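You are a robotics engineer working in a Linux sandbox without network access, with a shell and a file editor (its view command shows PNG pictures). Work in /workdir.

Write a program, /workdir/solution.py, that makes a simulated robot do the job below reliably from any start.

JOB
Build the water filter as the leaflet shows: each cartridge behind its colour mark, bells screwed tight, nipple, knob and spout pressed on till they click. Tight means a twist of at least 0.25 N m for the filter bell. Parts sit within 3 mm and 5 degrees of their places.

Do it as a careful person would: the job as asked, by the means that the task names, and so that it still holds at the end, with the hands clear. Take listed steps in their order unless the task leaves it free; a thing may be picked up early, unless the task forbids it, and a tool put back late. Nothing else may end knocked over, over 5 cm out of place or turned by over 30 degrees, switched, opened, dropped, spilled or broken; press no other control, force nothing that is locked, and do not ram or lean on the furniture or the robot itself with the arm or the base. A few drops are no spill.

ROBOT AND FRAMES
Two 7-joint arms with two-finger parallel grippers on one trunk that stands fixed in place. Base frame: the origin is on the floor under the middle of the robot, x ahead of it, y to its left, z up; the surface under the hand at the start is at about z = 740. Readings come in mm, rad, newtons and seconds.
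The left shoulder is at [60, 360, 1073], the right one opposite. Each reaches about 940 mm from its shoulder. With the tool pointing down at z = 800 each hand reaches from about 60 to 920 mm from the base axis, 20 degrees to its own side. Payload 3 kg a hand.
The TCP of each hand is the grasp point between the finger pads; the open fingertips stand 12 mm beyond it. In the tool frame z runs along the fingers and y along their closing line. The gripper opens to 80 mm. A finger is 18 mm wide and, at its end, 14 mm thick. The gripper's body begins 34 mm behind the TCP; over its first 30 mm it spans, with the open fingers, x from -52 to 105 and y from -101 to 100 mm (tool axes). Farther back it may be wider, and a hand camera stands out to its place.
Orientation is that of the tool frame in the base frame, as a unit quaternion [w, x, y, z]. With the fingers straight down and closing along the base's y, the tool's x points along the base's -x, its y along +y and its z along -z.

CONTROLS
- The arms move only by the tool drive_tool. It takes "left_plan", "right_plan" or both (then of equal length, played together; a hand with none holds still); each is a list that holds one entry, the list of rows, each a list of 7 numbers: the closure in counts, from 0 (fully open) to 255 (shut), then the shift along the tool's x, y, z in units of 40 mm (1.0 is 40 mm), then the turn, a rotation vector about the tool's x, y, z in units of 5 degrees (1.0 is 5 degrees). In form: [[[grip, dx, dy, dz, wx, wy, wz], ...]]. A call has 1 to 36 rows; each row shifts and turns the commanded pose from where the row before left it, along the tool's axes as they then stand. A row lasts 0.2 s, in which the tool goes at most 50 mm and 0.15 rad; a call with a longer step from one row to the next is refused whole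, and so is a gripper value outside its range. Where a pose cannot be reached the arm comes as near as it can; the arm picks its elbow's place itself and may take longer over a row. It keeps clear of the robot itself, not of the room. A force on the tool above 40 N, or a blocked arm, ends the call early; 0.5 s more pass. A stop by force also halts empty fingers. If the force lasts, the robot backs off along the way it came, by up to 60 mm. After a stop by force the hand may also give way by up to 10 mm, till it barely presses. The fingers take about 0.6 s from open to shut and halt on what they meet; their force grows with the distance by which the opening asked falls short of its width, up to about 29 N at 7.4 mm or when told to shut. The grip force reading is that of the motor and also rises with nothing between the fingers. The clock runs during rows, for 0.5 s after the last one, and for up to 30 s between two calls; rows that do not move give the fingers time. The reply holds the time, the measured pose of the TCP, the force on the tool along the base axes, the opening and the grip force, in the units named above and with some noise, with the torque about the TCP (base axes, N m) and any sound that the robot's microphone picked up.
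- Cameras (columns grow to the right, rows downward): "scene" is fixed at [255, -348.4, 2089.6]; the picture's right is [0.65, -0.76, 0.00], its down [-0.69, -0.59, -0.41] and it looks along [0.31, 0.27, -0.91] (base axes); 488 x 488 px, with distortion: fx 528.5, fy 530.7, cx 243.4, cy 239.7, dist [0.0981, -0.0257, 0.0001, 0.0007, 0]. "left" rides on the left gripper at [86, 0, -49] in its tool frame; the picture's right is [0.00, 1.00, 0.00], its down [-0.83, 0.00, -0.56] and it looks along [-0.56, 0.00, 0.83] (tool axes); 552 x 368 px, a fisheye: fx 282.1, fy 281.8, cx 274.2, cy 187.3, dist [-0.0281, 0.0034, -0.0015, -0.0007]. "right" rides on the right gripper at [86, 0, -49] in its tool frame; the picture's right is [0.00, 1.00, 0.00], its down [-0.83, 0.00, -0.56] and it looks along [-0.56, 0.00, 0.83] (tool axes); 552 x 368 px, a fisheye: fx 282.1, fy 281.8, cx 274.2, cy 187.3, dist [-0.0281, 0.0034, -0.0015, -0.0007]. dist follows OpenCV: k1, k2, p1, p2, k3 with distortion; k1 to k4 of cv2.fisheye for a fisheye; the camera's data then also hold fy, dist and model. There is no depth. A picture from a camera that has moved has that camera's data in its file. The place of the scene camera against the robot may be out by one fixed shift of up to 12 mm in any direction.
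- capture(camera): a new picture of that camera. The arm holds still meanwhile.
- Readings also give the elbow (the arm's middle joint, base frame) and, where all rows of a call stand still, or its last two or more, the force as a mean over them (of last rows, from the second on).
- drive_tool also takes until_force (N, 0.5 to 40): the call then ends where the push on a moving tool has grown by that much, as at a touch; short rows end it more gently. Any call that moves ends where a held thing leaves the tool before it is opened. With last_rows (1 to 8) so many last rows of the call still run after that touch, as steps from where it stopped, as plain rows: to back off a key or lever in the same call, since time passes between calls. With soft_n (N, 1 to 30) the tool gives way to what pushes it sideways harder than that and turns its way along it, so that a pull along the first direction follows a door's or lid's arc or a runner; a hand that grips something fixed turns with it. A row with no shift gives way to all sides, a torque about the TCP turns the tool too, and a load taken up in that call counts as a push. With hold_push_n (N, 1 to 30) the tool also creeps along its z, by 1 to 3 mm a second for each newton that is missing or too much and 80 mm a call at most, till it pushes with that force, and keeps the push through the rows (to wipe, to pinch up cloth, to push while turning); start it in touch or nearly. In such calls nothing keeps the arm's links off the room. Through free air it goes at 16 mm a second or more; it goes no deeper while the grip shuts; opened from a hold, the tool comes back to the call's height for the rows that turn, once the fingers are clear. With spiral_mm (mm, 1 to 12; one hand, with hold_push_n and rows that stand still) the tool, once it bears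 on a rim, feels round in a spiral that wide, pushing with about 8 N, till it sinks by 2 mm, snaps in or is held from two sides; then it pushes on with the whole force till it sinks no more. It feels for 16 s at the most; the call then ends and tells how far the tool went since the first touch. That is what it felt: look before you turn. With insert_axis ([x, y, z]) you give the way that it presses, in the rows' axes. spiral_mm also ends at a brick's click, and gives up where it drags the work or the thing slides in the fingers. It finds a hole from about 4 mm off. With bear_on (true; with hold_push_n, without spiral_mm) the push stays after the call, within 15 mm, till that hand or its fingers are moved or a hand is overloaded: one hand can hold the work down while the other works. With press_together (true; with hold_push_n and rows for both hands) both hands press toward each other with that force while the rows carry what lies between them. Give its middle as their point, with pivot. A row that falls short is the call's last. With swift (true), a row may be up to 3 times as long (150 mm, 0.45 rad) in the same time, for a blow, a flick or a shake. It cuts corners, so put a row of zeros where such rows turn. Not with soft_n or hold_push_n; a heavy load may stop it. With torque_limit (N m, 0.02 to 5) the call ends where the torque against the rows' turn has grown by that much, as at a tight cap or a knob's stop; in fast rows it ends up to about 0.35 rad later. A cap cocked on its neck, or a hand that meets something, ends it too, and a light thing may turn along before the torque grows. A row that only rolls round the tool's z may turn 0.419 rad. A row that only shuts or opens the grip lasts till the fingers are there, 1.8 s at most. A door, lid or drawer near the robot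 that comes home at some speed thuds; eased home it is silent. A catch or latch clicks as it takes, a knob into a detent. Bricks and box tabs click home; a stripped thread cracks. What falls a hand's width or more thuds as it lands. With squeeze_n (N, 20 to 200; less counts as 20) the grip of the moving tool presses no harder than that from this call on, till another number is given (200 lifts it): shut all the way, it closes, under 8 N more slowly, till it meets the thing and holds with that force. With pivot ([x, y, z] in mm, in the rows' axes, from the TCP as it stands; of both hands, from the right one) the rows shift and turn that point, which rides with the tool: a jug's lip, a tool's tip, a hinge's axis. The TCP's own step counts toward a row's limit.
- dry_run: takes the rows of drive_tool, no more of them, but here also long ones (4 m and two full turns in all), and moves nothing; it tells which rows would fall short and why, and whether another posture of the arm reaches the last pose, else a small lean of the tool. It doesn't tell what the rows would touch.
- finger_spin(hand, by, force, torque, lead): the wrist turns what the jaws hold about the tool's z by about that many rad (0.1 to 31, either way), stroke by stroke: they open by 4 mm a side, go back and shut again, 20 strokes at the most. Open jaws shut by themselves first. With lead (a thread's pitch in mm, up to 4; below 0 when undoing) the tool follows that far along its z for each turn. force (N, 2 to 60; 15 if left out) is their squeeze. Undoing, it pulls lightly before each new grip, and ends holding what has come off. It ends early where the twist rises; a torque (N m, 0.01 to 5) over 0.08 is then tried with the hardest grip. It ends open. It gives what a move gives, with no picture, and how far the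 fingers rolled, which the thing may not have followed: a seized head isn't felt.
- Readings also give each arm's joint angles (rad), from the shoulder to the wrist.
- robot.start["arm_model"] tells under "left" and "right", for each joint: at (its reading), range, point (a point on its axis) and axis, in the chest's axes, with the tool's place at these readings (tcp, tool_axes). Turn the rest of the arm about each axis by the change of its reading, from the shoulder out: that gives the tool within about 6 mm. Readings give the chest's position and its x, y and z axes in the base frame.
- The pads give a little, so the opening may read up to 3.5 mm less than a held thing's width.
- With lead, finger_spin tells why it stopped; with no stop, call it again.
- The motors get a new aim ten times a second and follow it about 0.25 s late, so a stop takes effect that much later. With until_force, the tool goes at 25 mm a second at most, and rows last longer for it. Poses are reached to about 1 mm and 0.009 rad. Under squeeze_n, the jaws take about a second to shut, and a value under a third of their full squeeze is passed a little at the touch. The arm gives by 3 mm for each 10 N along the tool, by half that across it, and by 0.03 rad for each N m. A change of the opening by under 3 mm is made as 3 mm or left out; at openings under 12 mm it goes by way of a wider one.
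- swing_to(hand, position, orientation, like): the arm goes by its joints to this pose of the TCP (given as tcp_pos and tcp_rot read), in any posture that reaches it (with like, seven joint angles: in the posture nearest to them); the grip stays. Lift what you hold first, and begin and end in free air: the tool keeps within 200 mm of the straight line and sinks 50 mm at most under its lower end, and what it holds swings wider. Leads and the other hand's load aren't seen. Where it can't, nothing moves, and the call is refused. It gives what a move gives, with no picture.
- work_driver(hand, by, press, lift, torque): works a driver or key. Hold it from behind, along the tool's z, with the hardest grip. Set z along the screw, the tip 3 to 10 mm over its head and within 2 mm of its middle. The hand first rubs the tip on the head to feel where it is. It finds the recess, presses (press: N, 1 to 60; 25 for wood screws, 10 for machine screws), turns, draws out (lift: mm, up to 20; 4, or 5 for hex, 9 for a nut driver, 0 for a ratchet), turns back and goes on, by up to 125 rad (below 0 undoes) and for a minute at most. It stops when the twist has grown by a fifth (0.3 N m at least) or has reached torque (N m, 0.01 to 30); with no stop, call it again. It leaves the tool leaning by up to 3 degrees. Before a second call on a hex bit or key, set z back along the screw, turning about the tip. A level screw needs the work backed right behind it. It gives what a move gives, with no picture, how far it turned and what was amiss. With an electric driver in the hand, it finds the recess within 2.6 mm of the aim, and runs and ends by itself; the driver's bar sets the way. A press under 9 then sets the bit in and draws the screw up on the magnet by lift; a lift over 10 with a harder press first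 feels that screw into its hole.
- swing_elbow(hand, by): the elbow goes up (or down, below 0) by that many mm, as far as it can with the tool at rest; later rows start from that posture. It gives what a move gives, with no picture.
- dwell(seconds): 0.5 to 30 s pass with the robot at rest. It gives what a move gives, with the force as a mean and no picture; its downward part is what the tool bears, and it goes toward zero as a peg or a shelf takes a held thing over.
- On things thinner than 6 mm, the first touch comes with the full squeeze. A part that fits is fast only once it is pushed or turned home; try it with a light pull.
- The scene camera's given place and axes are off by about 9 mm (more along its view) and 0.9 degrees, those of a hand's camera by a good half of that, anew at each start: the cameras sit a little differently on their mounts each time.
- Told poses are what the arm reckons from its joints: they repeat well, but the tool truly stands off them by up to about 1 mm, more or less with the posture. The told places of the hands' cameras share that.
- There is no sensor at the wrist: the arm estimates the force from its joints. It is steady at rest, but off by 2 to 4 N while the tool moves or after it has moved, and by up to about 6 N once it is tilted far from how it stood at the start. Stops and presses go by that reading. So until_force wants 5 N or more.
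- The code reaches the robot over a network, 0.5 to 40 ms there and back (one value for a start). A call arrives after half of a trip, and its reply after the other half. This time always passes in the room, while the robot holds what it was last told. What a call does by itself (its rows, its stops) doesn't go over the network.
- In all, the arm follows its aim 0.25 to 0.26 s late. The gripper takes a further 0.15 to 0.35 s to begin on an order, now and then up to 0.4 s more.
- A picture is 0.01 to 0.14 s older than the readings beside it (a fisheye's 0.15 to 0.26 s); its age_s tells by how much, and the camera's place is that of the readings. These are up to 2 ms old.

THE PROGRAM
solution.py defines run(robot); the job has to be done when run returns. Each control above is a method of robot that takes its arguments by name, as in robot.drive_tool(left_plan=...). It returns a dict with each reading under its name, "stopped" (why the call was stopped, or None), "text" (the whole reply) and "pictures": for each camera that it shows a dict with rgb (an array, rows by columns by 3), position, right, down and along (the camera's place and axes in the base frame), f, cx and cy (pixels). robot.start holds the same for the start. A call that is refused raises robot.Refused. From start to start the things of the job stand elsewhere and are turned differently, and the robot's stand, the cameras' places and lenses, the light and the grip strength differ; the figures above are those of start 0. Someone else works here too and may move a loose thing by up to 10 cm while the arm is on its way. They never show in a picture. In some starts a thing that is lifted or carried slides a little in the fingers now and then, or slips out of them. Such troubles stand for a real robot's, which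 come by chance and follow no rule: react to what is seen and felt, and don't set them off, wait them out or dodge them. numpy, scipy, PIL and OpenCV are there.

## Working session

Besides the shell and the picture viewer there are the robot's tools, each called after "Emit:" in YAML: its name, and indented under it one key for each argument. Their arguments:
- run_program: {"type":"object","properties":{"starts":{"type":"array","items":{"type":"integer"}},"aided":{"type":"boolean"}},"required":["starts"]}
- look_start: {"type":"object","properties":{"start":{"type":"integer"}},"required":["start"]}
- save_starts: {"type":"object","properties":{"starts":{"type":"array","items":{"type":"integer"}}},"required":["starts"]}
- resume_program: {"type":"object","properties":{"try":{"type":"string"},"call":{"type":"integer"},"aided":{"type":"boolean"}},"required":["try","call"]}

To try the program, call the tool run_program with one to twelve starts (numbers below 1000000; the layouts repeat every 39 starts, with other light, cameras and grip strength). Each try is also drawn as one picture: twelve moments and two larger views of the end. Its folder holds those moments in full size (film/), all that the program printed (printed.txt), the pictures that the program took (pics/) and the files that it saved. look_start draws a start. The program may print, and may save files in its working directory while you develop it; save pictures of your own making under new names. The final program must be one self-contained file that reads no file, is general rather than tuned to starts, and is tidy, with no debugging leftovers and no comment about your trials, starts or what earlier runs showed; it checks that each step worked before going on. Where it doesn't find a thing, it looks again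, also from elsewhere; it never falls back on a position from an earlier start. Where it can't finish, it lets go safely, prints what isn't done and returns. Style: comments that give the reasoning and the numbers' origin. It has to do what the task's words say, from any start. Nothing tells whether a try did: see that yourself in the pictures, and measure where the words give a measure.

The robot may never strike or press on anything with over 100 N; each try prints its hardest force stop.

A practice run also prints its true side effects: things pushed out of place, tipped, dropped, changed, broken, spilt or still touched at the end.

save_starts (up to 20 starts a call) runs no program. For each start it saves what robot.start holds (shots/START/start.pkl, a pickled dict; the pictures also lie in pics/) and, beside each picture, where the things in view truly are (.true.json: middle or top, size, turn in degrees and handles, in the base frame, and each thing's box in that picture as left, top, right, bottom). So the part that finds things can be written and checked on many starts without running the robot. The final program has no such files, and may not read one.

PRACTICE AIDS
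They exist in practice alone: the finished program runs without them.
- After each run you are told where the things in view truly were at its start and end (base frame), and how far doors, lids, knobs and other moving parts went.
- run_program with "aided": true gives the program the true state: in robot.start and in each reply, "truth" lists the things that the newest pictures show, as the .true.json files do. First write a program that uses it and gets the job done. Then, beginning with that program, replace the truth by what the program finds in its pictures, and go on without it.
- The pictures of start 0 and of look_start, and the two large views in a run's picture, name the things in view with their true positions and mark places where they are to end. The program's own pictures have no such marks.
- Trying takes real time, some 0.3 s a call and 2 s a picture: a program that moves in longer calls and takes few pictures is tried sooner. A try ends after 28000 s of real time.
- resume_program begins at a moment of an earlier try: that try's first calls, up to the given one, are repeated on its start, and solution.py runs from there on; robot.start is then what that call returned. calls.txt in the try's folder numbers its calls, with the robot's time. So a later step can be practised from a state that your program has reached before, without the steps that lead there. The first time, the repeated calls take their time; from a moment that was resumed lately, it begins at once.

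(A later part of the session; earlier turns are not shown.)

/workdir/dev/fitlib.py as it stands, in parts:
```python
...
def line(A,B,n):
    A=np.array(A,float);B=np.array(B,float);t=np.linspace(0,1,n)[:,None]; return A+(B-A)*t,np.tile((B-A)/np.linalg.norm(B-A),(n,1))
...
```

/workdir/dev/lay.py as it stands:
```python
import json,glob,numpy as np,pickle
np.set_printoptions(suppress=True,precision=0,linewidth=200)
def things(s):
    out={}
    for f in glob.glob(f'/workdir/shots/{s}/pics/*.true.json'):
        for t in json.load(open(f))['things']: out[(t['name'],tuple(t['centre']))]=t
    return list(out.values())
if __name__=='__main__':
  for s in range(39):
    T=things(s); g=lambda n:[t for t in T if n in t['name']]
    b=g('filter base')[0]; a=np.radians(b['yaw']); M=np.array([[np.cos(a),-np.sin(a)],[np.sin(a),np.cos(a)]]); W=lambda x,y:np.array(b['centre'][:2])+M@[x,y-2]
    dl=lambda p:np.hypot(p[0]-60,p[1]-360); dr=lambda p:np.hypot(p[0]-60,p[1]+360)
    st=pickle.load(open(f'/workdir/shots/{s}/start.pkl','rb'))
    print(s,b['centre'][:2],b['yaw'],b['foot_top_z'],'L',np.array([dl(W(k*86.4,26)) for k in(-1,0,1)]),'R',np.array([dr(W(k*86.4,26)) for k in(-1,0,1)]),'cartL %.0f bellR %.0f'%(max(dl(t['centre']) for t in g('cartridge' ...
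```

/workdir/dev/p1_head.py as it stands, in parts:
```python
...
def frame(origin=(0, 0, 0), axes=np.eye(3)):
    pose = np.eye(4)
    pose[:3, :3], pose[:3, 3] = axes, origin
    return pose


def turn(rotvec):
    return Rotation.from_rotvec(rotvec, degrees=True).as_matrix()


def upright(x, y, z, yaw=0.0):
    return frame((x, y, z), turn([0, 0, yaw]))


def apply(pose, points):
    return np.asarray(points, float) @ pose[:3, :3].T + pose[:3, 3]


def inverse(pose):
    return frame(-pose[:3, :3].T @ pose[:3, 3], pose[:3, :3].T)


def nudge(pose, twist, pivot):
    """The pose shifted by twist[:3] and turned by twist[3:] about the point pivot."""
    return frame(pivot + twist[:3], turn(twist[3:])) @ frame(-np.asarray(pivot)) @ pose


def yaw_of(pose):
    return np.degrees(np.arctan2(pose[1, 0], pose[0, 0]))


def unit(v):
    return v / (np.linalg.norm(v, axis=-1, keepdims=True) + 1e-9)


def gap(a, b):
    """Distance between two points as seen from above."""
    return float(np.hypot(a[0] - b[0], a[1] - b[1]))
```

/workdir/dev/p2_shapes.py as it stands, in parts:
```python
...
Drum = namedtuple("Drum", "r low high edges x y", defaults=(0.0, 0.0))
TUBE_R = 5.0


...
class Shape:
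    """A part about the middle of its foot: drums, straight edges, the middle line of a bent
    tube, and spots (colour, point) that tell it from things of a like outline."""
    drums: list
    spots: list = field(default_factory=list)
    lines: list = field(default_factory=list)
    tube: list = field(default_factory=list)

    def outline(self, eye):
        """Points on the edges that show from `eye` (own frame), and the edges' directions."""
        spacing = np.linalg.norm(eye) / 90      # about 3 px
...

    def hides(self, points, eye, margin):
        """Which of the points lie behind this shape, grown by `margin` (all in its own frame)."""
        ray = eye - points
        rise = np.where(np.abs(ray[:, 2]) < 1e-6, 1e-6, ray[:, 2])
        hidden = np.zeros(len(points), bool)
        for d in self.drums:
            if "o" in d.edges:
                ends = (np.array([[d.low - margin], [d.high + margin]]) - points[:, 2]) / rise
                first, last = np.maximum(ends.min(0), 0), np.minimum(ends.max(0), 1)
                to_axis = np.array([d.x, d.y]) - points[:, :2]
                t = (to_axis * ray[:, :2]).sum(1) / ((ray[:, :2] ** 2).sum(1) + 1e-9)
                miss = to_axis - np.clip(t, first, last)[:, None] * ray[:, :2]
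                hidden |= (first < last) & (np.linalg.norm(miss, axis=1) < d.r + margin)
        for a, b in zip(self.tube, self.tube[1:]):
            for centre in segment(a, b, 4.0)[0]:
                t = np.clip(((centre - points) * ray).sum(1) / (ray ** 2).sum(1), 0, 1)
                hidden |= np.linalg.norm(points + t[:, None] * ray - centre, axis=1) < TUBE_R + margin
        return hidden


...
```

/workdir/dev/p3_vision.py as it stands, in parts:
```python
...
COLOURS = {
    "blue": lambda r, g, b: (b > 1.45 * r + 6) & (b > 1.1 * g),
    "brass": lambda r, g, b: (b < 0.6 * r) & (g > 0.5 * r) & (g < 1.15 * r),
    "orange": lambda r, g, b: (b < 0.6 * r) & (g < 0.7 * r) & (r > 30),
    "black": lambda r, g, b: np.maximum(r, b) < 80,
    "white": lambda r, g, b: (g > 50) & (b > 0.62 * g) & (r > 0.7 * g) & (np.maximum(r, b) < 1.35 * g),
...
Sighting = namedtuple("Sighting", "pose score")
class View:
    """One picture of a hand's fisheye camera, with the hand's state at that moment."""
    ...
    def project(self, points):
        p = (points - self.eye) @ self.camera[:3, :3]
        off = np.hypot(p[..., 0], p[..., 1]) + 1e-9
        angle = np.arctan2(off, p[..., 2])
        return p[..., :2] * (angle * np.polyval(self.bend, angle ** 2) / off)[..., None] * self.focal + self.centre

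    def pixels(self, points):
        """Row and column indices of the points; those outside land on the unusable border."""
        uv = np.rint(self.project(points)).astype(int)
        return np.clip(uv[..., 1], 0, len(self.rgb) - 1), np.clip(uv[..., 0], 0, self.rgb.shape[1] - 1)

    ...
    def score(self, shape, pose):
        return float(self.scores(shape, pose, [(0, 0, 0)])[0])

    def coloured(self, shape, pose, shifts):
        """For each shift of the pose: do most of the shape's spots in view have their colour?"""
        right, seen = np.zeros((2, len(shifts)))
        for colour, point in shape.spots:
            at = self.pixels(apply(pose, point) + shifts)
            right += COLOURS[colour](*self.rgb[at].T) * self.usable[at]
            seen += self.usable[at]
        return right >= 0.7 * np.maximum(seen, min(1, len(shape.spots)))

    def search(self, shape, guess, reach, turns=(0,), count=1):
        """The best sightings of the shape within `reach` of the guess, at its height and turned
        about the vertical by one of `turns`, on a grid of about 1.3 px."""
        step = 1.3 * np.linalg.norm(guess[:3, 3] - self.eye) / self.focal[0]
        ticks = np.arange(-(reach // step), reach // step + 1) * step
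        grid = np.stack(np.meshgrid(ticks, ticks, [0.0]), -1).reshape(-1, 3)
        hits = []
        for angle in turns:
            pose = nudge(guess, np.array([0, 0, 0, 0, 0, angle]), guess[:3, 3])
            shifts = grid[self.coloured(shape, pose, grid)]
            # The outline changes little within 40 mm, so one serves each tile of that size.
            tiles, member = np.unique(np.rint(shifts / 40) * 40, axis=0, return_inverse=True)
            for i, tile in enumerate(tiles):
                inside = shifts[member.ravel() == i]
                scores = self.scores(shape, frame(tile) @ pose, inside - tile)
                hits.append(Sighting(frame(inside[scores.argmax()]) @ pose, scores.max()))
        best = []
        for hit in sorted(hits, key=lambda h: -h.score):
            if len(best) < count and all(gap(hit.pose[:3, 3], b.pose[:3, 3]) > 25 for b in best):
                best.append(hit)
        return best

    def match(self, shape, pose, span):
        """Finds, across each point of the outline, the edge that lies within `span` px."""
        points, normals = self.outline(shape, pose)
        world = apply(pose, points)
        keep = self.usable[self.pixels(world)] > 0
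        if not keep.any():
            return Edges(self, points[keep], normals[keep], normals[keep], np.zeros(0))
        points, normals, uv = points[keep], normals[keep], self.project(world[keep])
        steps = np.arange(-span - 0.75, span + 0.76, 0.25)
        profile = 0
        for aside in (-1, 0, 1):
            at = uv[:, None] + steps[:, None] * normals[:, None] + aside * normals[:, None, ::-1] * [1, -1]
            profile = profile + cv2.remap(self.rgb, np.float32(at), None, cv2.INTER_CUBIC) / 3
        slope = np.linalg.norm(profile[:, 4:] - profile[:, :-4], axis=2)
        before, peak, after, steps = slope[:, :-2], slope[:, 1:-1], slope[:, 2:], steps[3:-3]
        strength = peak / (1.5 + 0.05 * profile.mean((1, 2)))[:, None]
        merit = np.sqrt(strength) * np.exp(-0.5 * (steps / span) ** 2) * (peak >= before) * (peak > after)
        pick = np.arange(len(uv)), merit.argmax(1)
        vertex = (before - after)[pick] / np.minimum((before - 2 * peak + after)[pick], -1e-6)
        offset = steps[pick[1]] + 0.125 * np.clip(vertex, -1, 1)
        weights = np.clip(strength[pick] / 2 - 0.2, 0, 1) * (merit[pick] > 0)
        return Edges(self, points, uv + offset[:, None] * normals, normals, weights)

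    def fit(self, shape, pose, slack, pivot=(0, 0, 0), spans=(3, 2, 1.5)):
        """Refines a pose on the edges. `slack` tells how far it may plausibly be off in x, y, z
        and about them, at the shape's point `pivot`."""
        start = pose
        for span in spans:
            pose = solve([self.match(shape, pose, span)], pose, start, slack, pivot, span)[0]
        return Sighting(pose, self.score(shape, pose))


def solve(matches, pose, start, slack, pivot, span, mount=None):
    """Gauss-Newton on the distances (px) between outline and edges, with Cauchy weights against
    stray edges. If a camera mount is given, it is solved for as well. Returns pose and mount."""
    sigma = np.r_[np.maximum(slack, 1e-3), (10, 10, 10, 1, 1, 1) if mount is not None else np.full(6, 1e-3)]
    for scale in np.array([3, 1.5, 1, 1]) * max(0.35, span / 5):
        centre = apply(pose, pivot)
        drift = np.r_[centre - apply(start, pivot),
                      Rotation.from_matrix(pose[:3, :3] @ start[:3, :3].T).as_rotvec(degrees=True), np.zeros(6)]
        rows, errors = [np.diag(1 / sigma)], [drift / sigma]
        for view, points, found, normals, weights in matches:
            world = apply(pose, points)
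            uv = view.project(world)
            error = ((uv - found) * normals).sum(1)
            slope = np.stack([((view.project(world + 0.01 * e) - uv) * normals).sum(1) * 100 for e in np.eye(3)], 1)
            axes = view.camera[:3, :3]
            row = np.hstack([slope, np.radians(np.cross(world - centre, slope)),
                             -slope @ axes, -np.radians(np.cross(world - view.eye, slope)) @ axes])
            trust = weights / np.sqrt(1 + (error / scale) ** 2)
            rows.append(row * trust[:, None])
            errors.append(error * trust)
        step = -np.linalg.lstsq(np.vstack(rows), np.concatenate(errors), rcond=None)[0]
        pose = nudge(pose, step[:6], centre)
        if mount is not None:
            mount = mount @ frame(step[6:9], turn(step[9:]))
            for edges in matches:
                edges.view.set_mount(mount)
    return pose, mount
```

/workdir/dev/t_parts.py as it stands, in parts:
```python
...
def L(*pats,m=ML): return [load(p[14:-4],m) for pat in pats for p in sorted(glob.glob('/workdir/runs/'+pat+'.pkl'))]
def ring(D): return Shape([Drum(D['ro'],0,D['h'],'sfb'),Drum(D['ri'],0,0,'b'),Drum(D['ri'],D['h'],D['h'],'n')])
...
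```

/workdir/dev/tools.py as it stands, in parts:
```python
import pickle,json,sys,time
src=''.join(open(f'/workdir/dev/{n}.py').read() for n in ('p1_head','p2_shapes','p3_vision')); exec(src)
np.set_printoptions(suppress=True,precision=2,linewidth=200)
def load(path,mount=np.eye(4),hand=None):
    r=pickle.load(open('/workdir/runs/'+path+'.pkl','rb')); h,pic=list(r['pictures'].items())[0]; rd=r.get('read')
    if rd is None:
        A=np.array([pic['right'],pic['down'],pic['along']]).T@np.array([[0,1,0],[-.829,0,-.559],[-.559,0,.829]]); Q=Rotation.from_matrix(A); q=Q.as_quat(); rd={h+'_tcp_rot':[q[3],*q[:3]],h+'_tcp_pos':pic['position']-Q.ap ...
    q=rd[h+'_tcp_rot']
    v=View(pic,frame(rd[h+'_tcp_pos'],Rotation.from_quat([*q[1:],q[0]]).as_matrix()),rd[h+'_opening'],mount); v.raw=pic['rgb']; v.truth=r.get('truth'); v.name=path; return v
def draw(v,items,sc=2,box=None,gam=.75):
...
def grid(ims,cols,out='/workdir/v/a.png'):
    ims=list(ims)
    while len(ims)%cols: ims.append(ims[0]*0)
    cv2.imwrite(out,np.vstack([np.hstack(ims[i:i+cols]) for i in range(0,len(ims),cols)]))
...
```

View /workdir/v/a.png

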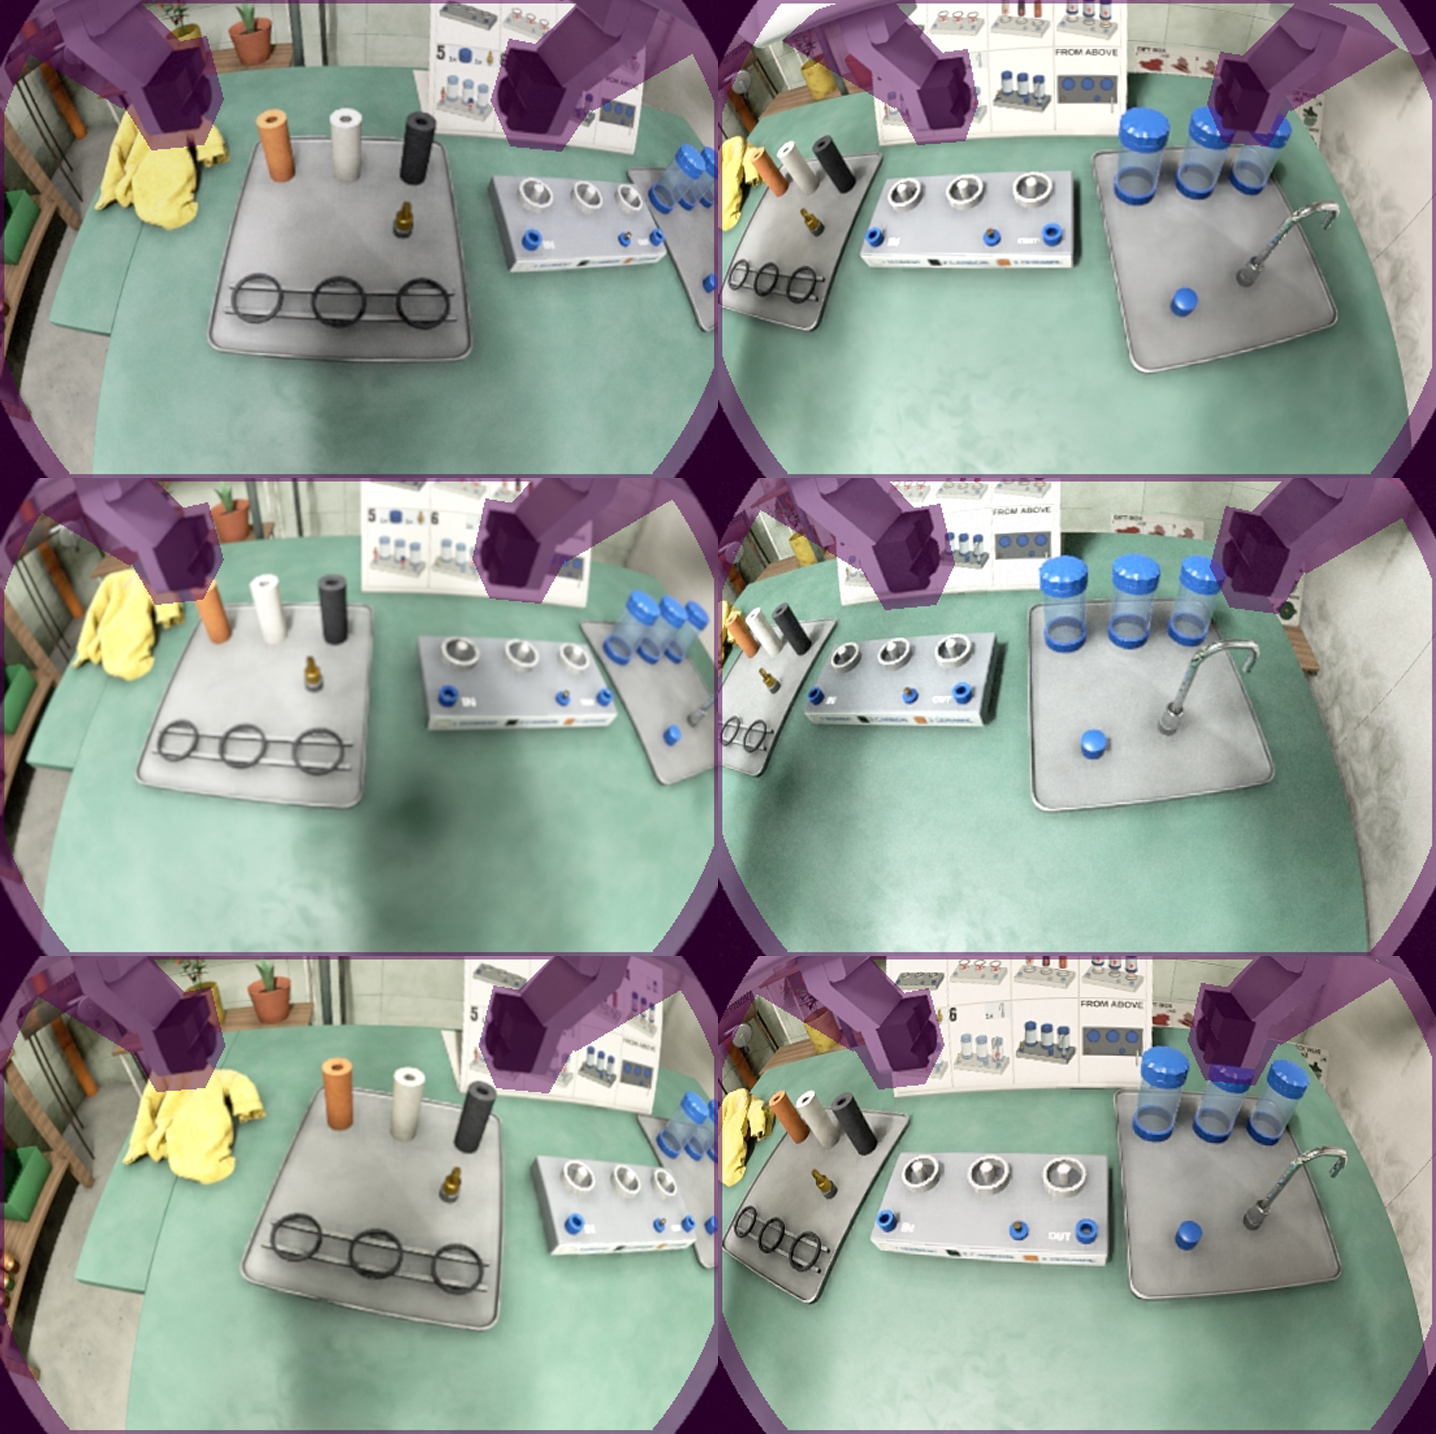

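```bash
cd /workdir/dev; cat > t_rail.py <<'E'
from t_parts import *
vs=L('004_start0/part_left*','003_start0/ring?'); pose=upright(589.3,300,752,-96); ims=[]
for v in vs:
    P=np.stack(np.meshgrid(np.arange(-150,150,.4),np.arange(40,-40,-.4),[0.]),-1)[:,:,0]
    uv=v.project(apply(pose,P)).astype(np.float32)
    if v.usable[v.pixels(apply(pose,P))].mean()<.7: continue
    im=cv2.remap(v.raw[:,:,::-1],uv,None,cv2.INTER_CUBIC); im=(255*(im/255.)**.7).astype(np.uint8)
    for y in range(-30,31,10): cv2.line(im,(370,int((40-y)/.4)),(380,int((40-y)/.4)),(0,0,255))
    for x in range(-140,141,20): cv2.line(im,(int((150+x)/.4),97),(int((150+x)/.4),103),(0,0,255))
    ims.append(im); print(v.name,v.eye)
grid(ims[:8],2)
E
python3 t_rail.py
```

```text
004_start0/part_left00 [503.42 304.47 881.27]
004_start0/part_left01 [541.91 227.45 880.26]
004_start0/part_left21 [614.51 119.26 953.74]
003_start0/ring0 [501.12 305.07 869.18]
003_start0/ring1 [429.17 303.07 798.24]
```

View /workdir/v/a.png

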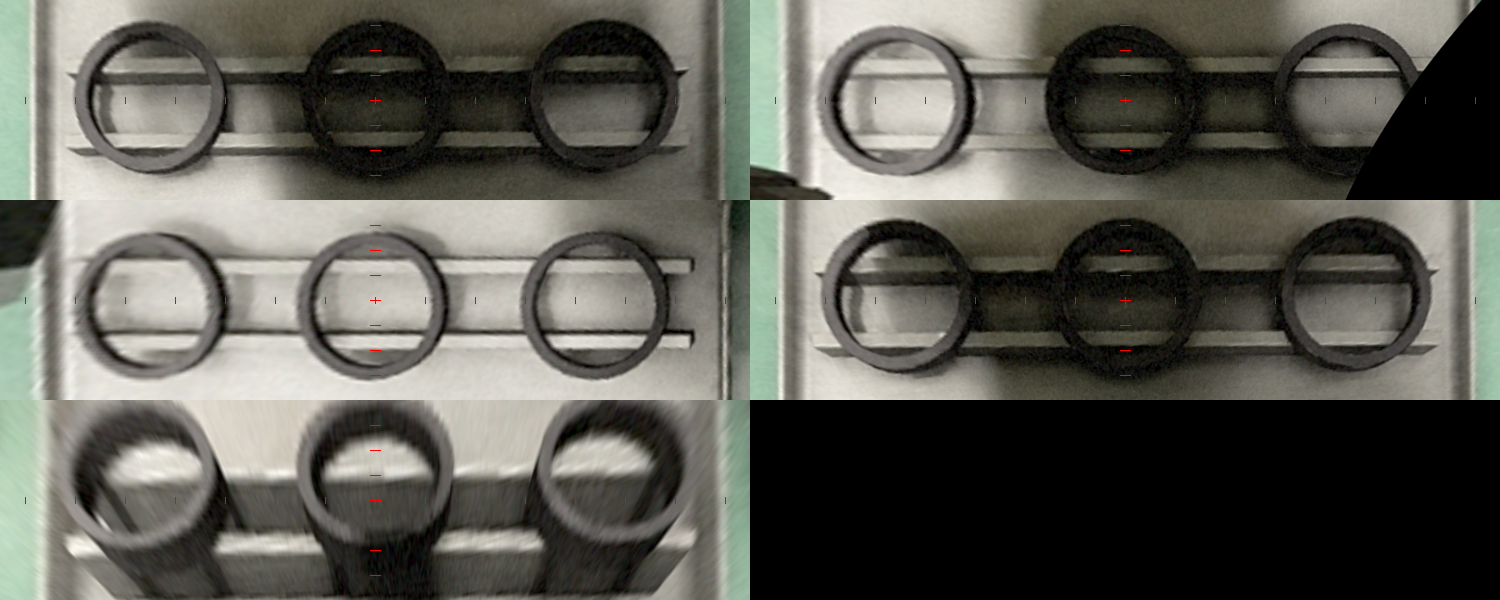

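```bash
cd /workdir/dev; python3 - <<'E'
s=open('p2_shapes.py').read()
s=s.replace('''TUBE_R = 5.0
''','''# A spot of colour at height z, r from the axis (x, y) on the side that faces the camera.
Spot = namedtuple("Spot", "colour r z x y", defaults=(0.0, 0.0))
TUBE_R = 5.0
''').replace("tube, and spots (colour, point) that tell it from things of a like outline.","tube, and spots of colour that tell it from things of a like outline.")
s=s.replace('''    def hides(self''','''    def posts(self, pose):
        """The shape as upright posts for the hand to stay clear of: rows of x, y, top, radius."""
        tops = [(d.x, d.y, d.high, d.r) for d in self.drums] + [(x, y, z + TUBE_R, TUBE_R) for x, y, z in self.tube]
        return np.c_[apply(pose, np.array(tops)[:, :3]), np.array(tops)[:, 3]]

    def hides(self''')
open('p2_shapes.py','w').write(s)
s=open('p3_vision.py').read()
a=s.index('    def coloured('); b=s.index('    def match(')
s=s[:a]+'''    def coloured(self, shape, pose, shifts):
        """For each shift of the pose: do most of the shape's spots in view have their colour?"""
        right, seen = np.zeros((2, len(shifts)))
        for spot in shape.spots:
            axis = apply(pose, (spot.x, spot.y, spot.z)) + shifts
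            toward = self.eye - axis
            at = self.pixels(axis + spot.r * unit(toward - np.outer(toward @ pose[:3, 2], pose[:3, 2])))
            right += COLOURS[spot.colour](*self.rgb[at].T) * self.usable[at]
            seen += self.usable[at]
        return right >= 0.7 * np.maximum(seen, min(1, len(shape.spots)))

    def grid(self, point, *ranges):
        """Shifts within the given ranges of x, y and z, about 1.3 px apart as seen at the point."""
        step = 1.3 * np.linalg.norm(point - self.eye) / self.focal[0]
        ticks = [np.arange(np.ceil(low / step), high / step + 0.01) * step for low, high in ranges]
        return np.stack(np.meshgrid(*ticks), -1).reshape(-1, 3)

    def scan(self, shape, poses, shifts):
        """Sightings of the shape at any of the poses under any of the shifts, the best first."""
        hits = []
        for pose in poses:
            likely = shifts[self.coloured(shape, pose, shifts)]
            # The outline changes little within 40 mm, so one serves each tile of that size.
            tiles, member = np.unique(np.rint(likely / 40) * 40, axis=0, return_inverse=True)
            for i, tile in enumerate(tiles):
                inside = likely[member.ravel() == i]
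                scores = self.scores(shape, frame(tile) @ pose, inside - tile)
                hits.append(Sighting(frame(inside[scores.argmax()]) @ pose, float(scores.max())))
        best = []
        for hit in sorted(hits, key=lambda h: -h.score):
            if all(gap(hit.pose[:3, 3], b.pose[:3, 3]) > 25 for b in best):
                best.append(hit)
        return best

    def search(self, shape, guess, reach, turns=(0,), rises=(0,)):
        """Scans within `reach` of the guess, turned about the vertical and raised as listed."""
        poses = [nudge(guess, np.array([0, 0, rise, 0, 0, angle]), guess[:3, 3]) for angle in turns for rise in rises]
        return self.scan(shape, poses, self.grid(guess[:3, 3], (-reach, reach), (-reach, reach), (0, 0)))

'''+s[b:]
a=s.index('    def fit('); b=s.index('def solve(')
s=s[:a]+'''
def fit(views, shape, pose, slack, pivot=(0, 0, 0), expected=None):
    """Refines a pose on the edges of all the views, and scores it in the last of them. `slack`
    tells how far the shape's point `pivot` may plausibly lie off the expected pose (by default
    the given one) along the shape's x, y and z, and how far it may be turned about them."""
    expected = pose if expected is None else expected
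    for span in (3, 2, 1.5):
        pose = solve([view.match(shape, pose, span) for view in views], pose, expected, slack, pivot, span)[0]
    return Sighting(pose, views[-1].score(shape, pose))


'''+s[b:]
s=s.replace("def solve(matches, pose, start, slack","def solve(matches, pose, expected, slack").replace('''        drift = np.r_[centre - apply(start, pivot),
                      Rotation.from_matrix(pose[:3, :3] @ start[:3, :3].T).as_rotvec(degrees=True), np.zeros(6)]
        rows, errors = [np.diag(1 / sigma)], [drift / sigma]
''','''        drift = np.r_[centre - apply(expected, pivot), rotvec_of(pose @ inverse(expected)), np.zeros(6)]
        rows, errors = [prior], [prior @ drift]
''').replace('''    for scale in np.array([3''','''    prior = np.kron(np.eye(4), expected[:3, :3].T) / sigma[:, None]
    for scale in np.array([3''')
open('p3_vision.py','w').write(s)
s=open('p1_head.py').read()
s=s.replace('''def yaw_of(pose):''','''def rotvec_of(pose):
    return Rotation.from_matrix(pose[:3, :3]).as_rotvec(degrees=True)


def at_height(pose, z):
    return frame((pose[0, 3], pose[1, 3], z), pose[:3, :3])


def lean_of(pose):
    return np.degrees(np.arccos(np.clip(pose[2, 2], -1, 1)))


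def yaw_of(pose):''')
open('p1_head.py','w').write(s)
E
cat > p4_kit.py <<'E'


# ---------------------------------------------------------------- the kit
# The sizes are the kit's own, measured off its parts. The base's frame lies on the table under
# its middle, x along the row of necks from IN to OUT, y toward its back.

TABLE = 740.0
DECK = 34.0     # the base's top face
NECKS = [(-86, 24), (0, 24), (86, 24)]
INLET, VALVE, OUTLET = (-112.3, -42.9), (43.1, -42.9), (112.3, -42.9)
MARKS = [(x - 30, -65, 19) for x, _ in NECKS]   # the colour marks on the front label

BASE = Shape(
    drums=[Drum(*d, *at) for at in NECKS for d in ((23.3, DECK, 48, "sfbo"), (19.6, 48, 48, "nb"), (6.5, 48, 56, "so"))]
    + [Drum(*d, *at) for at in (INLET, OUTLET) for d in ((10.8, DECK, 48, "sfbo"), (6, 48, 48, "nb"))]
    + [Drum(9.8, DECK, 40.8, "sfbo", *VALVE), Drum(3.8, 41, 51, "so", *VALVE)],
    spots=[Spot("blue", 9, 40, *INLET), Spot("blue", 9, 40, *OUTLET), Spot("blue", 8, 38, *VALVE)],
    lines=[((-129, y, DECK), (129, y, DECK)) for y in (-64.9, 62.9)]
    + [((x, -60, DECK), (x, 58, DECK)) for x in (-133.7, 133.7)])

# The two rails that the rings lie across, about the middle of a ring.
RAILS = Shape([], lines=[((-45, y, 0), (45, y, 0)) for y in (-17.5, -12.5, 12.5, 17.5)])


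@dataclass(eq=False)
class Part:
    name: str
    shape: Shape
    count: int
    rest: float         # its foot above the table, in the tray
    entry: float        # its foot above the table where it meets the rim of its place
    seat: float         # its foot above the table once it is home
    hold: float         # the middle of the pads above its foot
    width: float        # the opening that the jaws read on it
    opening: float      # the opening that leaves room round it and beside its neighbours
    tilt: float = 0.0   # the least lean of the hand toward the robot
    turns: range = range(1)     # the headings to search, for a part that is not round


def cartridge(colour):
    shape = Shape([Drum(17.9, 0, 96.6, "sfbo"), Drum(7.3, 96.6, 96.6, "nb")],
                  [Spot(colour, 12.5, 96), Spot(colour, -12.5, 96), Spot(colour, 18, 30), Spot(colour, 18, 65)])
    return Part(f"{colour} cartridge", shape, 1, rest=4, entry=58, seat=DECK, hold=78, width=35.4, opening=56)


def swan_neck():
    """The spout's middle line: up the stem, round two bends, down to the mouth (along +x)."""
    quarter = np.radians(np.linspace(0, 90, 7))
    return ([(0, 0, 36.4)] + [(30.9 * (1 - np.cos(a)), 0, 108.5 + 30.9 * np.sin(a)) for a in quarter]
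            + [(43.9 + 18.3 * np.sin(a), 0, 121.1 + 18.3 * np.cos(a)) for a in quarter] + [(62.2, 0, 103)])


RING = Part("seal ring", Shape([Drum(28.9, 0, 4.4, "sfb"), Drum(24.6, 0, 0, "b"), Drum(24.6, 4.4, 4.4, "n")],
                               [Spot("black", 27.5, 3), Spot("black", -26, 3)]),
            3, rest=12, entry=48, seat=DECK, hold=7, width=5.3, opening=20, tilt=12)
CARTRIDGES = {colour: cartridge(colour) for colour in ("white", "black", "orange")}
BELL = Part("bell", Shape([Drum(28.8, 0, 16.5, "sfo"), Drum(26.4, 16.5, 16.5, "n"), Drum(26, 16, 95, "o"),
                           Drum(28.6, 95, 116.6, "sfbo"), Drum(18, 116, 122, "o")],
                          [Spot("blue", 28.8, 8), Spot("blue", 28.6, 106), Spot("blue", 0, 121)]),
            3, rest=4, entry=48, seat=38, hold=108, width=57.5, opening=72)
NIPPLE = Part("nipple", Shape([Drum(9.9, 12.2, 28.5, "sfbo"), Drum(5.2, 28.5, 49.5, "so"), Drum(4.3, 49.5, 49.5, "b")],
                              [Spot("brass", 9.9, 20), Spot("brass", 5, 38)]),
              1, rest=6, entry=48, seat=36, hold=41.5, width=9.5, opening=36, tilt=25)
KNOB = Part("knob", Shape([Drum(13.3, 0, 21.1, "sfbo")], [Spot("blue", 13, 10), Spot("blue", 0, 21)]),
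            1, rest=4, entry=53, seat=40, hold=14.5, width=26.4, opening=48, tilt=15)
SPOUT = Part("spout", Shape([Drum(9.9, 13.4, 36.4, "sfbo")], [Spot("black", 12, 5)], tube=swan_neck()),
             1, rest=5, entry=48, seat=36, hold=103.5, width=9.5, opening=36, turns=range(-180, 180, 6))
E
sed -i "s/('p1_head','p2_shapes','p3_vision')/('p1_head','p2_shapes','p3_vision','p4_kit')/" tools.py
cat > t_find.py <<'E'
from tools import *
from lay import things
NM={'seal ring':RING,'sediment cartridge':CARTRIDGES['white'],'carbon cartridge':CARTRIDGES['black'],'ceramic cartridge':CARTRIDGES['orange'],'filter bell':BELL,'hose nipple':NIPPLE,'tap knob':KNOB,'swan spout':SPOUT}
def foot(t):
    c=np.array(t['centre'][:2],float)
    if 'spout' in t['name']: a=np.radians(t['yaw']-90); c=c-31.5*np.array([np.cos(a),np.sin(a)])
    return c
if __name__=='__main__':
  cal=pickle.load(open('cal.pkl','rb'))
  for s in (12,13,22,27,7,31):
    for h,sg in (('left',1),('right',-1)):
      base,m=cal[s,h]; v=load(f'016_start{s}/survey_{h}',m); c=apply(base,(-sg*320,10,0)); out=[]
      for n,p in NM.items():
        if (p in (BELL,KNOB,SPOUT))!=(h=='right'): continue
        t0=time.time(); f=v.search(p.shape,upright(*c[:2],TABLE+p.rest),230,p.turns); dt=time.time()-t0
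        T=[foot(t) for t in v.truth if t['name']==n]; d=[min(gap(x.pose[:3,3],t) for t in T) for x in f]
        out.append('%s %s f%.2f %.1fs'%(n.split()[0][:4] if 'cart' in n else n.split()[1],' '.join('%.2f/%.1f'%(x.score,e) for x,e in zip(f,d) if e<10),max([x.score for x,e in zip(f,d) if e>=10]+[0]),dt))
      print(s,h[0],' | '.join(out))
E
python3 t_find.py
```

```text
12 l ring 0.82/1.9 0.80/0.9 0.80/0.5 f0.45 0.0s | sedi 0.64/4.2 f0.42 0.2s | carb 0.93/3.4 f0.41 0.0s | cera 0.69/5.0 f0.39 0.0s | nipple 0.76/4.3 f0.52 0.0s
12 r bell 0.85/1.4 0.84/1.5 0.75/1.5 f0.39 0.0s | knob 0.87/1.1 f0.75 0.0s | spout 0.54/0.8 f0.84 9.7s
13 l ring 0.77/2.1 0.77/0.8 f0.30 0.0s | sedi 0.65/5.2 f0.40 0.2s | carb 0.84/5.8 f0.38 0.0s | cera 0.85/3.9 f0.48 0.0s | nipple 0.77/1.4 f0.42 0.0s
13 r bell 0.84/5.8 0.84/5.1 0.84/7.1 f0.25 0.0s | knob 0.84/2.4 f0.60 0.0s | spout 0.57/6.1 f0.43 8.5s
22 l ring 0.83/1.3 0.81/2.8 0.80/1.3 f0.23 0.0s | sedi 0.66/2.8 f0.46 0.2s | carb 0.82/5.2 f0.37 0.0s | cera 0.82/4.1 f0.40 0.0s | nipple 0.74/0.8 f0.48 0.0s
22 r bell 0.89/1.4 0.84/1.3 0.83/1.6 f0.09 0.0s | knob 0.89/1.3 f0.73 0.0s | spout 0.57/1.6 f0.64 11.3s
27 l ring 0.82/2.9 0.80/2.7 0.77/5.2 f0.29 0.0s | sedi 0.69/4.7 f0.46 0.2s | carb 0.82/3.5 f0.37 0.0s | cera 0.80/4.7 f0.08 0.0s | nipple 0.76/1.8 f0.44 0.0s
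27 r bell 0.84/2.6 0.84/2.3 0.83/3.9 f0.13 0.0s | knob 0.79/2.7 f0.59 0.0s | spout 0.48/1.5 f0.45 12.2s
7 l ring 0.82/0.9 0.81/1.0 0.76/0.1 f0.35 0.0s | sedi 0.67/3.2 f0.42 0.2s | carb 0.91/2.9 f0.41 0.0s | cera 0.79/4.9 f0.57 0.0s | nipple 0.78/1.7 f0.43 0.0s
7 r bell 0.86/1.9 0.86/1.7 0.85/1.4 f0.21 0.0s | knob 0.82/1.3 f0.53 0.0s | spout 0.51/5.1 f0.45 10.7s
31 l ring 0.83/0.9 0.80/3.6 0.60/4.1 f0.32 0.0s | sedi 0.59/2.3 f0.90 0.2s | carb 0.66/4.9 f0.36 0.0s | cera 0.53/8.4 f0.07 0.0s | nipple 0.76/2.3 f0.47 0.0s
31 r bell 0.85/2.0 0.84/2.5 0.84/2.2 f0.07 0.0s | knob 0.82/2.0 f0.54 0.0s | spout 0.58/1.8 f0.42 13.1s
```

```bash
cd /workdir/dev; cat > t_f2.py <<'E'
from t_find import *
cal=pickle.load(open('cal.pkl','rb')); ims=[]
for s,h,ps in ((12,'right',[KNOB,SPOUT]),(22,'right',[KNOB,SPOUT]),(31,'left',list(CARTRIDGES.values())),(7,'left',list(CARTRIDGES.values())+[NIPPLE])):
    base,m=cal[s,h]; v=load(f'016_start{s}/survey_{h}',m); c=apply(base,((-1 if h=='left' else 1)*320,10,0)); it=[]
    for p in ps: it+=[(p.shape,x.pose) for x in v.search(p.shape,upright(*c[:2],TABLE+p.rest),230,range(-180,180,12) if p is SPOUT else (0,))[:2]]
    ims.append(draw(v,it,1.35))
grid(ims,2)
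E
python3 t_f2.py
```

```text
(no output)
```

View /workdir/v/a.png

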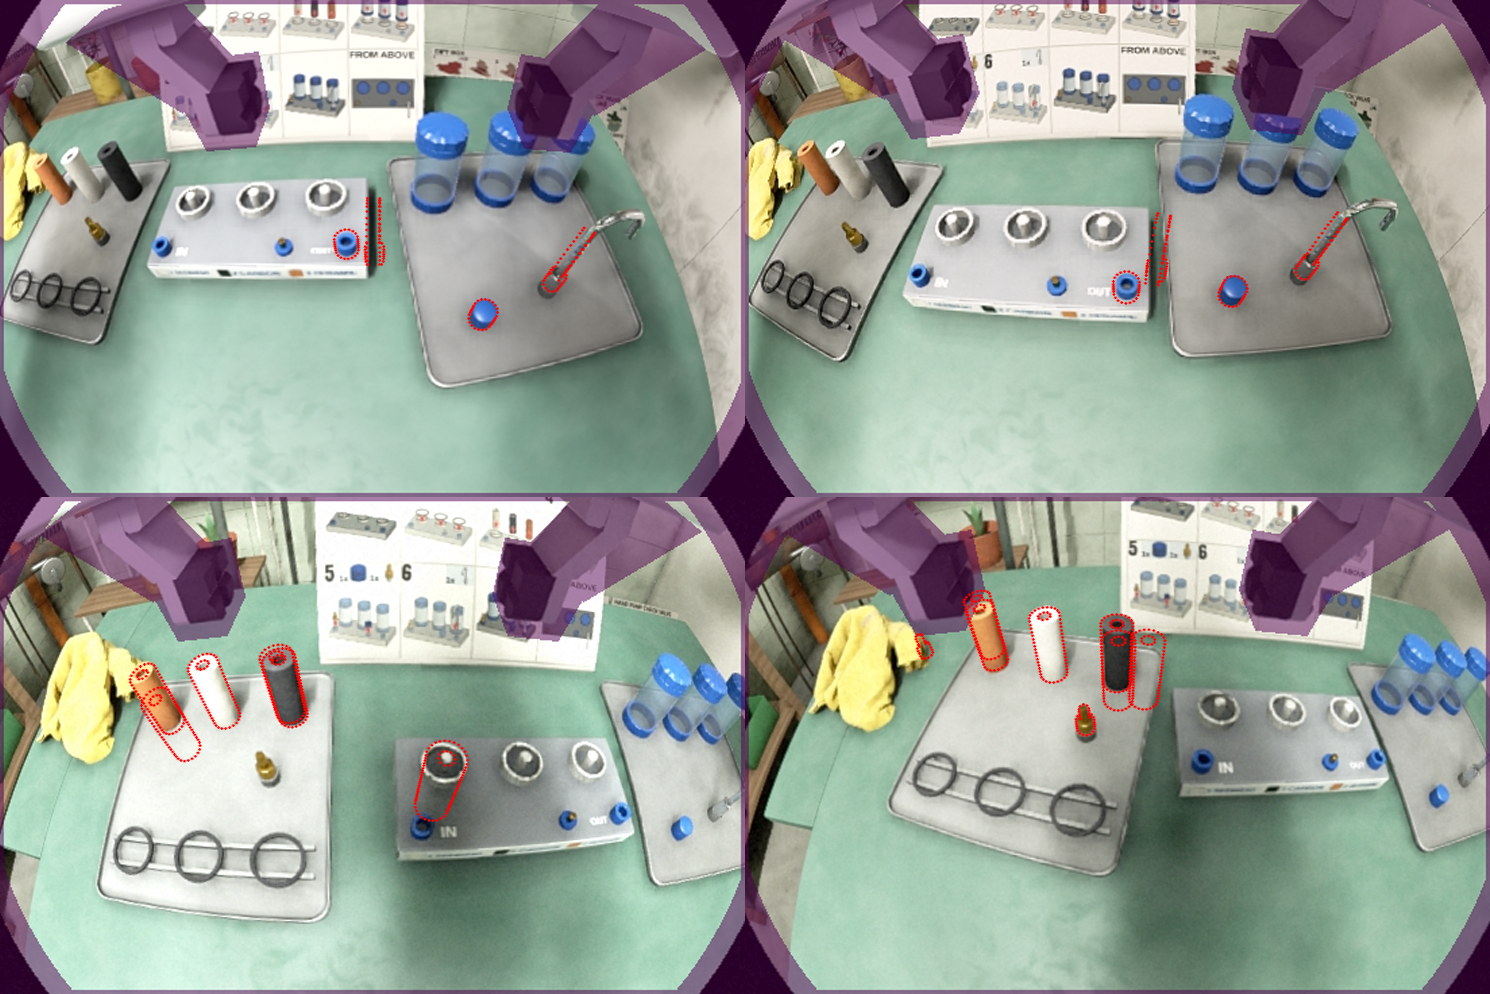

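```bash
cd /workdir/dev; cat > t_col.py <<'E'
from t_find import *
from collections import defaultdict
def shot(s,h):
    r=pickle.load(open(f'/workdir/shots/{s}/start.pkl','rb')); q=r[h+'_tcp_rot']
    v=View(r['pictures'][h],frame(r[h+'_tcp_pos'],Rotation.from_quat([*q[1:],q[0]]).as_matrix()),80,np.eye(4)); v.raw=r['pictures'][h]['rgb']; v.truth=things(s); return v
if __name__=='__main__':
  C=defaultdict(list)
  for s in range(39):
    for h in('left','right'):
        v=shot(s,h); lev=np.percentile(v.rgb[v.usable>0],90,axis=0); C['level'].append(lev)
        for t in v.truth:
            p=NM.get(t['name'])
            if not p or (p in (BELL,KNOB,SPOUT))!=(h=='right'): continue
            g=upright(*foot(t),TABLE+p.rest,t['yaw']-90)@frame(axes=turn([0,2.5*(p is SPOUT),0]))
            f=v.search(replace(p.shape,spots=[]),g,16)
            if not f or f[0].score<.5: continue
            pose=fit([v],p.shape,f[0].pose,(3,3,3,0,0,0)).pose
            for i,sp in enumerate(p.shape.spots):
                ax=apply(pose,(0,0,sp.z)); tw=v.eye-ax; tw[2]=0; at=v.pixels(ax+sp.r*unit(tw))
                if v.usable[at]: C[p.name,i].append(v.rgb[at]/lev.mean())
  for k,a in C.items():
    a=np.array(a); P=lambda x:np.percentile(x,[0,5,50,95,100]); print(k,len(a),'mean',P(a.mean(1)),'b/r',P(a[:,2]/a[:,0]),'g/r',P(a[:,1]/a[:,0]))
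E
python3 t_col.py
```

```text
level 78 mean [145. 155. 192. 231. 251.] b/r [1. 1. 1. 1. 1.] g/r [1. 1. 1. 1. 1.]
('seal ring', 0) 117 mean [0. 0. 0. 0. 1.] b/r [1. 1. 1. 1. 1.] g/r [1. 1. 1. 1. 1.]
('seal ring', 1) 115 mean [0. 0. 0. 0. 1.] b/r [0. 1. 1. 1. 1.] g/r [1. 1. 1. 1. 1.]
('white cartridge', 0) 37 mean [1. 1. 1. 1. 1.] b/r [1. 1. 1. 1. 1.] g/r [1. 1. 1. 1. 1.]
('white cartridge', 1) 37 mean [1. 1. 1. 1. 1.] b/r [1. 1. 1. 1. 1.] g/r [1. 1. 1. 1. 1.]
('white cartridge', 2) 37 mean [1. 1. 1. 1. 1.] b/r [1. 1. 1. 1. 1.] g/r [1. 1. 1. 1. 1.]
('white cartridge', 3) 37 mean [1. 1. 1. 1. 1.] b/r [1. 1. 1. 1. 1.] g/r [1. 1. 1. 1. 1.]
('black cartridge', 0) 39 mean [0. 0. 0. 0. 1.] b/r [1. 1. 1. 1. 1.] g/r [1. 1. 1. 1. 1.]
('black cartridge', 1) 39 mean [0. 0. 0. 1. 1.] b/r [1. 1. 1. 1. 1.] g/r [1. 1. 1. 1. 1.]
('black cartridge', 2) 39 mean [0. 0. 0. 0. 0.] b/r [1. 1. 1. 1. 1.] g/r [1. 1. 1. 1. 1.]
('black cartridge', 3) 39 mean [0. 0. 0. 0. 0.] b/r [1. 1. 1. 1. 1.] g/r [1. 1. 1. 1. 1.]
('orange cartridge', 0) 35 mean [0. 0. 1. 1. 1.] b/r [0. 0. 1. 1. 1.] g/r [1. 1. 1. 1. 1.]
('orange cartridge', 1) 31 mean [1. 1. 1. 1. 1.] b/r [0. 0. 1. 1. 1.] g/r [1. 1. 1. 1. 1.]
('orange cartridge', 2) 39 mean [0. 0. 1. 1. 1.] b/r [0. 0. 0. 0. 0.] g/r [0. 1. 1. 1. 1.]
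('orange cartridge', 3) 38 mean [0. 0. 1. 1. 1.] b/r [0. 0. 0. 0. 0.] g/r [0. 1. 1. 1. 1.]
('nipple', 0) 39 mean [0. 0. 0. 0. 1.] b/r [0. 0. 0. 1. 1.] g/r [1. 1. 1. 1. 1.]
('nipple', 1) 39 mean [0. 0. 0. 0. 1.] b/r [0. 0. 0. 0. 0.] g/r [1. 1. 1. 1. 1.]
('bell', 0) 110 mean [0. 0. 0. 0. 0.] b/r [ 1.  3.  7. 12. 16.] g/r [1. 2. 3. 5. 5.]
('bell', 1) 93 mean [0. 0. 0. 1. 1.] b/r [ 3.  4.  5.  8. 12.] g/r [2. 2. 2. 3. 4.]
('bell', 2) 83 mean [0. 0. 1. 1. 1.] b/r [2. 3. 5. 6. 8.] g/r [2. 2. 2. 3. 3.]
('knob', 0) 39 mean [0. 0. 0. 1. 1.] b/r [ 2.  2.  4.  6. 12.] g/r [1. 1. 2. 3. 4.]
('knob', 1) 39 mean [1. 1. 1. 1. 1.] b/r [2. 3. 4. 5. 6.] g/r [1. 2. 2. 2. 2.]
('spout', 0) 33 mean [0. 0. 0. 1. 1.] b/r [1. 1. 1. 1. 1.] g/r [1. 1. 1. 1. 1.]
```

```bash
cd /workdir/dev; sed -i 's/^np.set_printoptions(suppress=True,precision=0,linewidth=200)//' lay.py; python3 t_col.py
```

```text
level 78 mean [144.64 154.57 191.64 230.99 251.15] b/r [0.76 0.85 0.96 1.07 1.1 ] g/r [0.88 0.97 1.03 1.09 1.15]
('seal ring', 0) 117 mean [0.02 0.09 0.28 0.4  0.8 ] b/r [0.52 0.78 0.96 1.13 1.22] g/r [0.77 0.92 1.01 1.09 1.13]
('seal ring', 1) 115 mean [0.02 0.09 0.32 0.44 0.6 ] b/r [0.35 0.82 0.97 1.12 1.15] g/r [0.79 0.91 1.   1.08 1.13]
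('white cartridge', 0) 37 mean [0.72 0.98 1.18 1.32 1.38] b/r [0.79 0.85 0.99 1.04 1.24] g/r [0.93 0.97 1.   1.04 1.36]
('white cartridge', 1) 37 mean [0.73 0.99 1.18 1.33 1.38] b/r [0.81 0.87 1.   1.04 1.24] g/r [0.96 0.97 1.01 1.05 1.37]
('white cartridge', 2) 37 mean [0.6  0.61 1.01 1.18 1.24] b/r [0.73 0.78 0.92 1.   1.  ] g/r [0.87 0.94 0.99 1.03 1.04]
('white cartridge', 3) 37 mean [0.69 0.72 1.09 1.24 1.28] b/r [0.75 0.8  0.94 1.   1.01] g/r [0.88 0.96 1.   1.03 1.04]
('black cartridge', 0) 39 mean [0.09 0.19 0.37 0.49 0.52] b/r [0.72 0.84 0.99 1.1  1.27] g/r [0.87 0.93 1.   1.04 1.09]
('black cartridge', 1) 39 mean [0.11 0.17 0.34 0.5  0.7 ] b/r [0.76 0.86 1.01 1.13 1.24] g/r [0.82 0.92 1.01 1.08 1.31]
('black cartridge', 2) 39 mean [0.03 0.06 0.12 0.2  0.25] b/r [0.76 0.8  1.01 1.19 1.27] g/r [0.87 0.91 1.02 1.12 1.17]
('black cartridge', 3) 39 mean [0.04 0.08 0.14 0.26 0.3 ] b/r [0.57 0.82 1.   1.2  1.22] g/r [0.86 0.91 1.01 1.12 1.12]
('orange cartridge', 0) 35 mean [0.16 0.46 0.94 1.02 1.04] b/r [0.31 0.33 0.52 0.67 0.96] g/r [0.6  0.66 0.8  0.94 1.03]
('orange cartridge', 1) 31 mean [0.64 0.74 0.93 1.02 1.05] b/r [0.32 0.42 0.53 0.77 0.94] g/r [0.6  0.73 0.84 1.05 1.16]
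('orange cartridge', 2) 39 mean [0.29 0.42 0.61 0.71 0.73] b/r [0.19 0.23 0.3  0.36 0.37] g/r [0.48 0.51 0.58 0.63 0.66]
('orange cartridge', 3) 38 mean [0.35 0.45 0.7  0.76 0.79] b/r [0.2  0.24 0.32 0.37 0.4 ] g/r [0.48 0.52 0.61 0.67 0.71]
('nipple', 0) 39 mean [0.06 0.07 0.24 0.37 0.53] b/r [0.05 0.06 0.16 0.93 1.03] g/r [0.58 0.61 0.73 1.04 1.07]
('nipple', 1) 39 mean [0.07 0.1  0.21 0.41 0.55] b/r [0.01 0.02 0.09 0.24 0.41] g/r [0.5  0.58 0.67 0.84 0.86]
('bell', 0) 110 mean [0.14 0.17 0.28 0.35 0.37] b/r [ 1.12  3.13  6.93 12.49 16.23] g/r [1.33 1.62 2.92 4.56 5.26]
('bell', 1) 93 mean [0.16 0.26 0.43 0.56 0.59] b/r [ 3.42  3.85  4.93  7.63 11.94] g/r [1.81 1.95 2.34 3.19 4.36]
('bell', 2) 83 mean [0.21 0.32 0.65 0.76 0.8 ] b/r [2.49 3.5  4.59 5.92 8.11] g/r [1.66 2.02 2.32 2.71 3.32]
('knob', 0) 39 mean [0.12 0.16 0.32 0.57 0.69] b/r [ 1.62  1.93  4.21  6.4  11.51] g/r [1.26 1.31 1.99 2.75 4.3 ]
('knob', 1) 39 mean [0.6  0.61 0.72 0.8  0.89] b/r [1.76 2.63 3.83 4.77 5.52] g/r [1.29 1.7  2.09 2.41 2.44]
('spout', 0) 33 mean [0.18 0.26 0.39 0.6  0.66] b/r [0.84 0.86 0.99 1.09 1.11] g/r [0.96 0.96 1.01 1.1  1.11]
```

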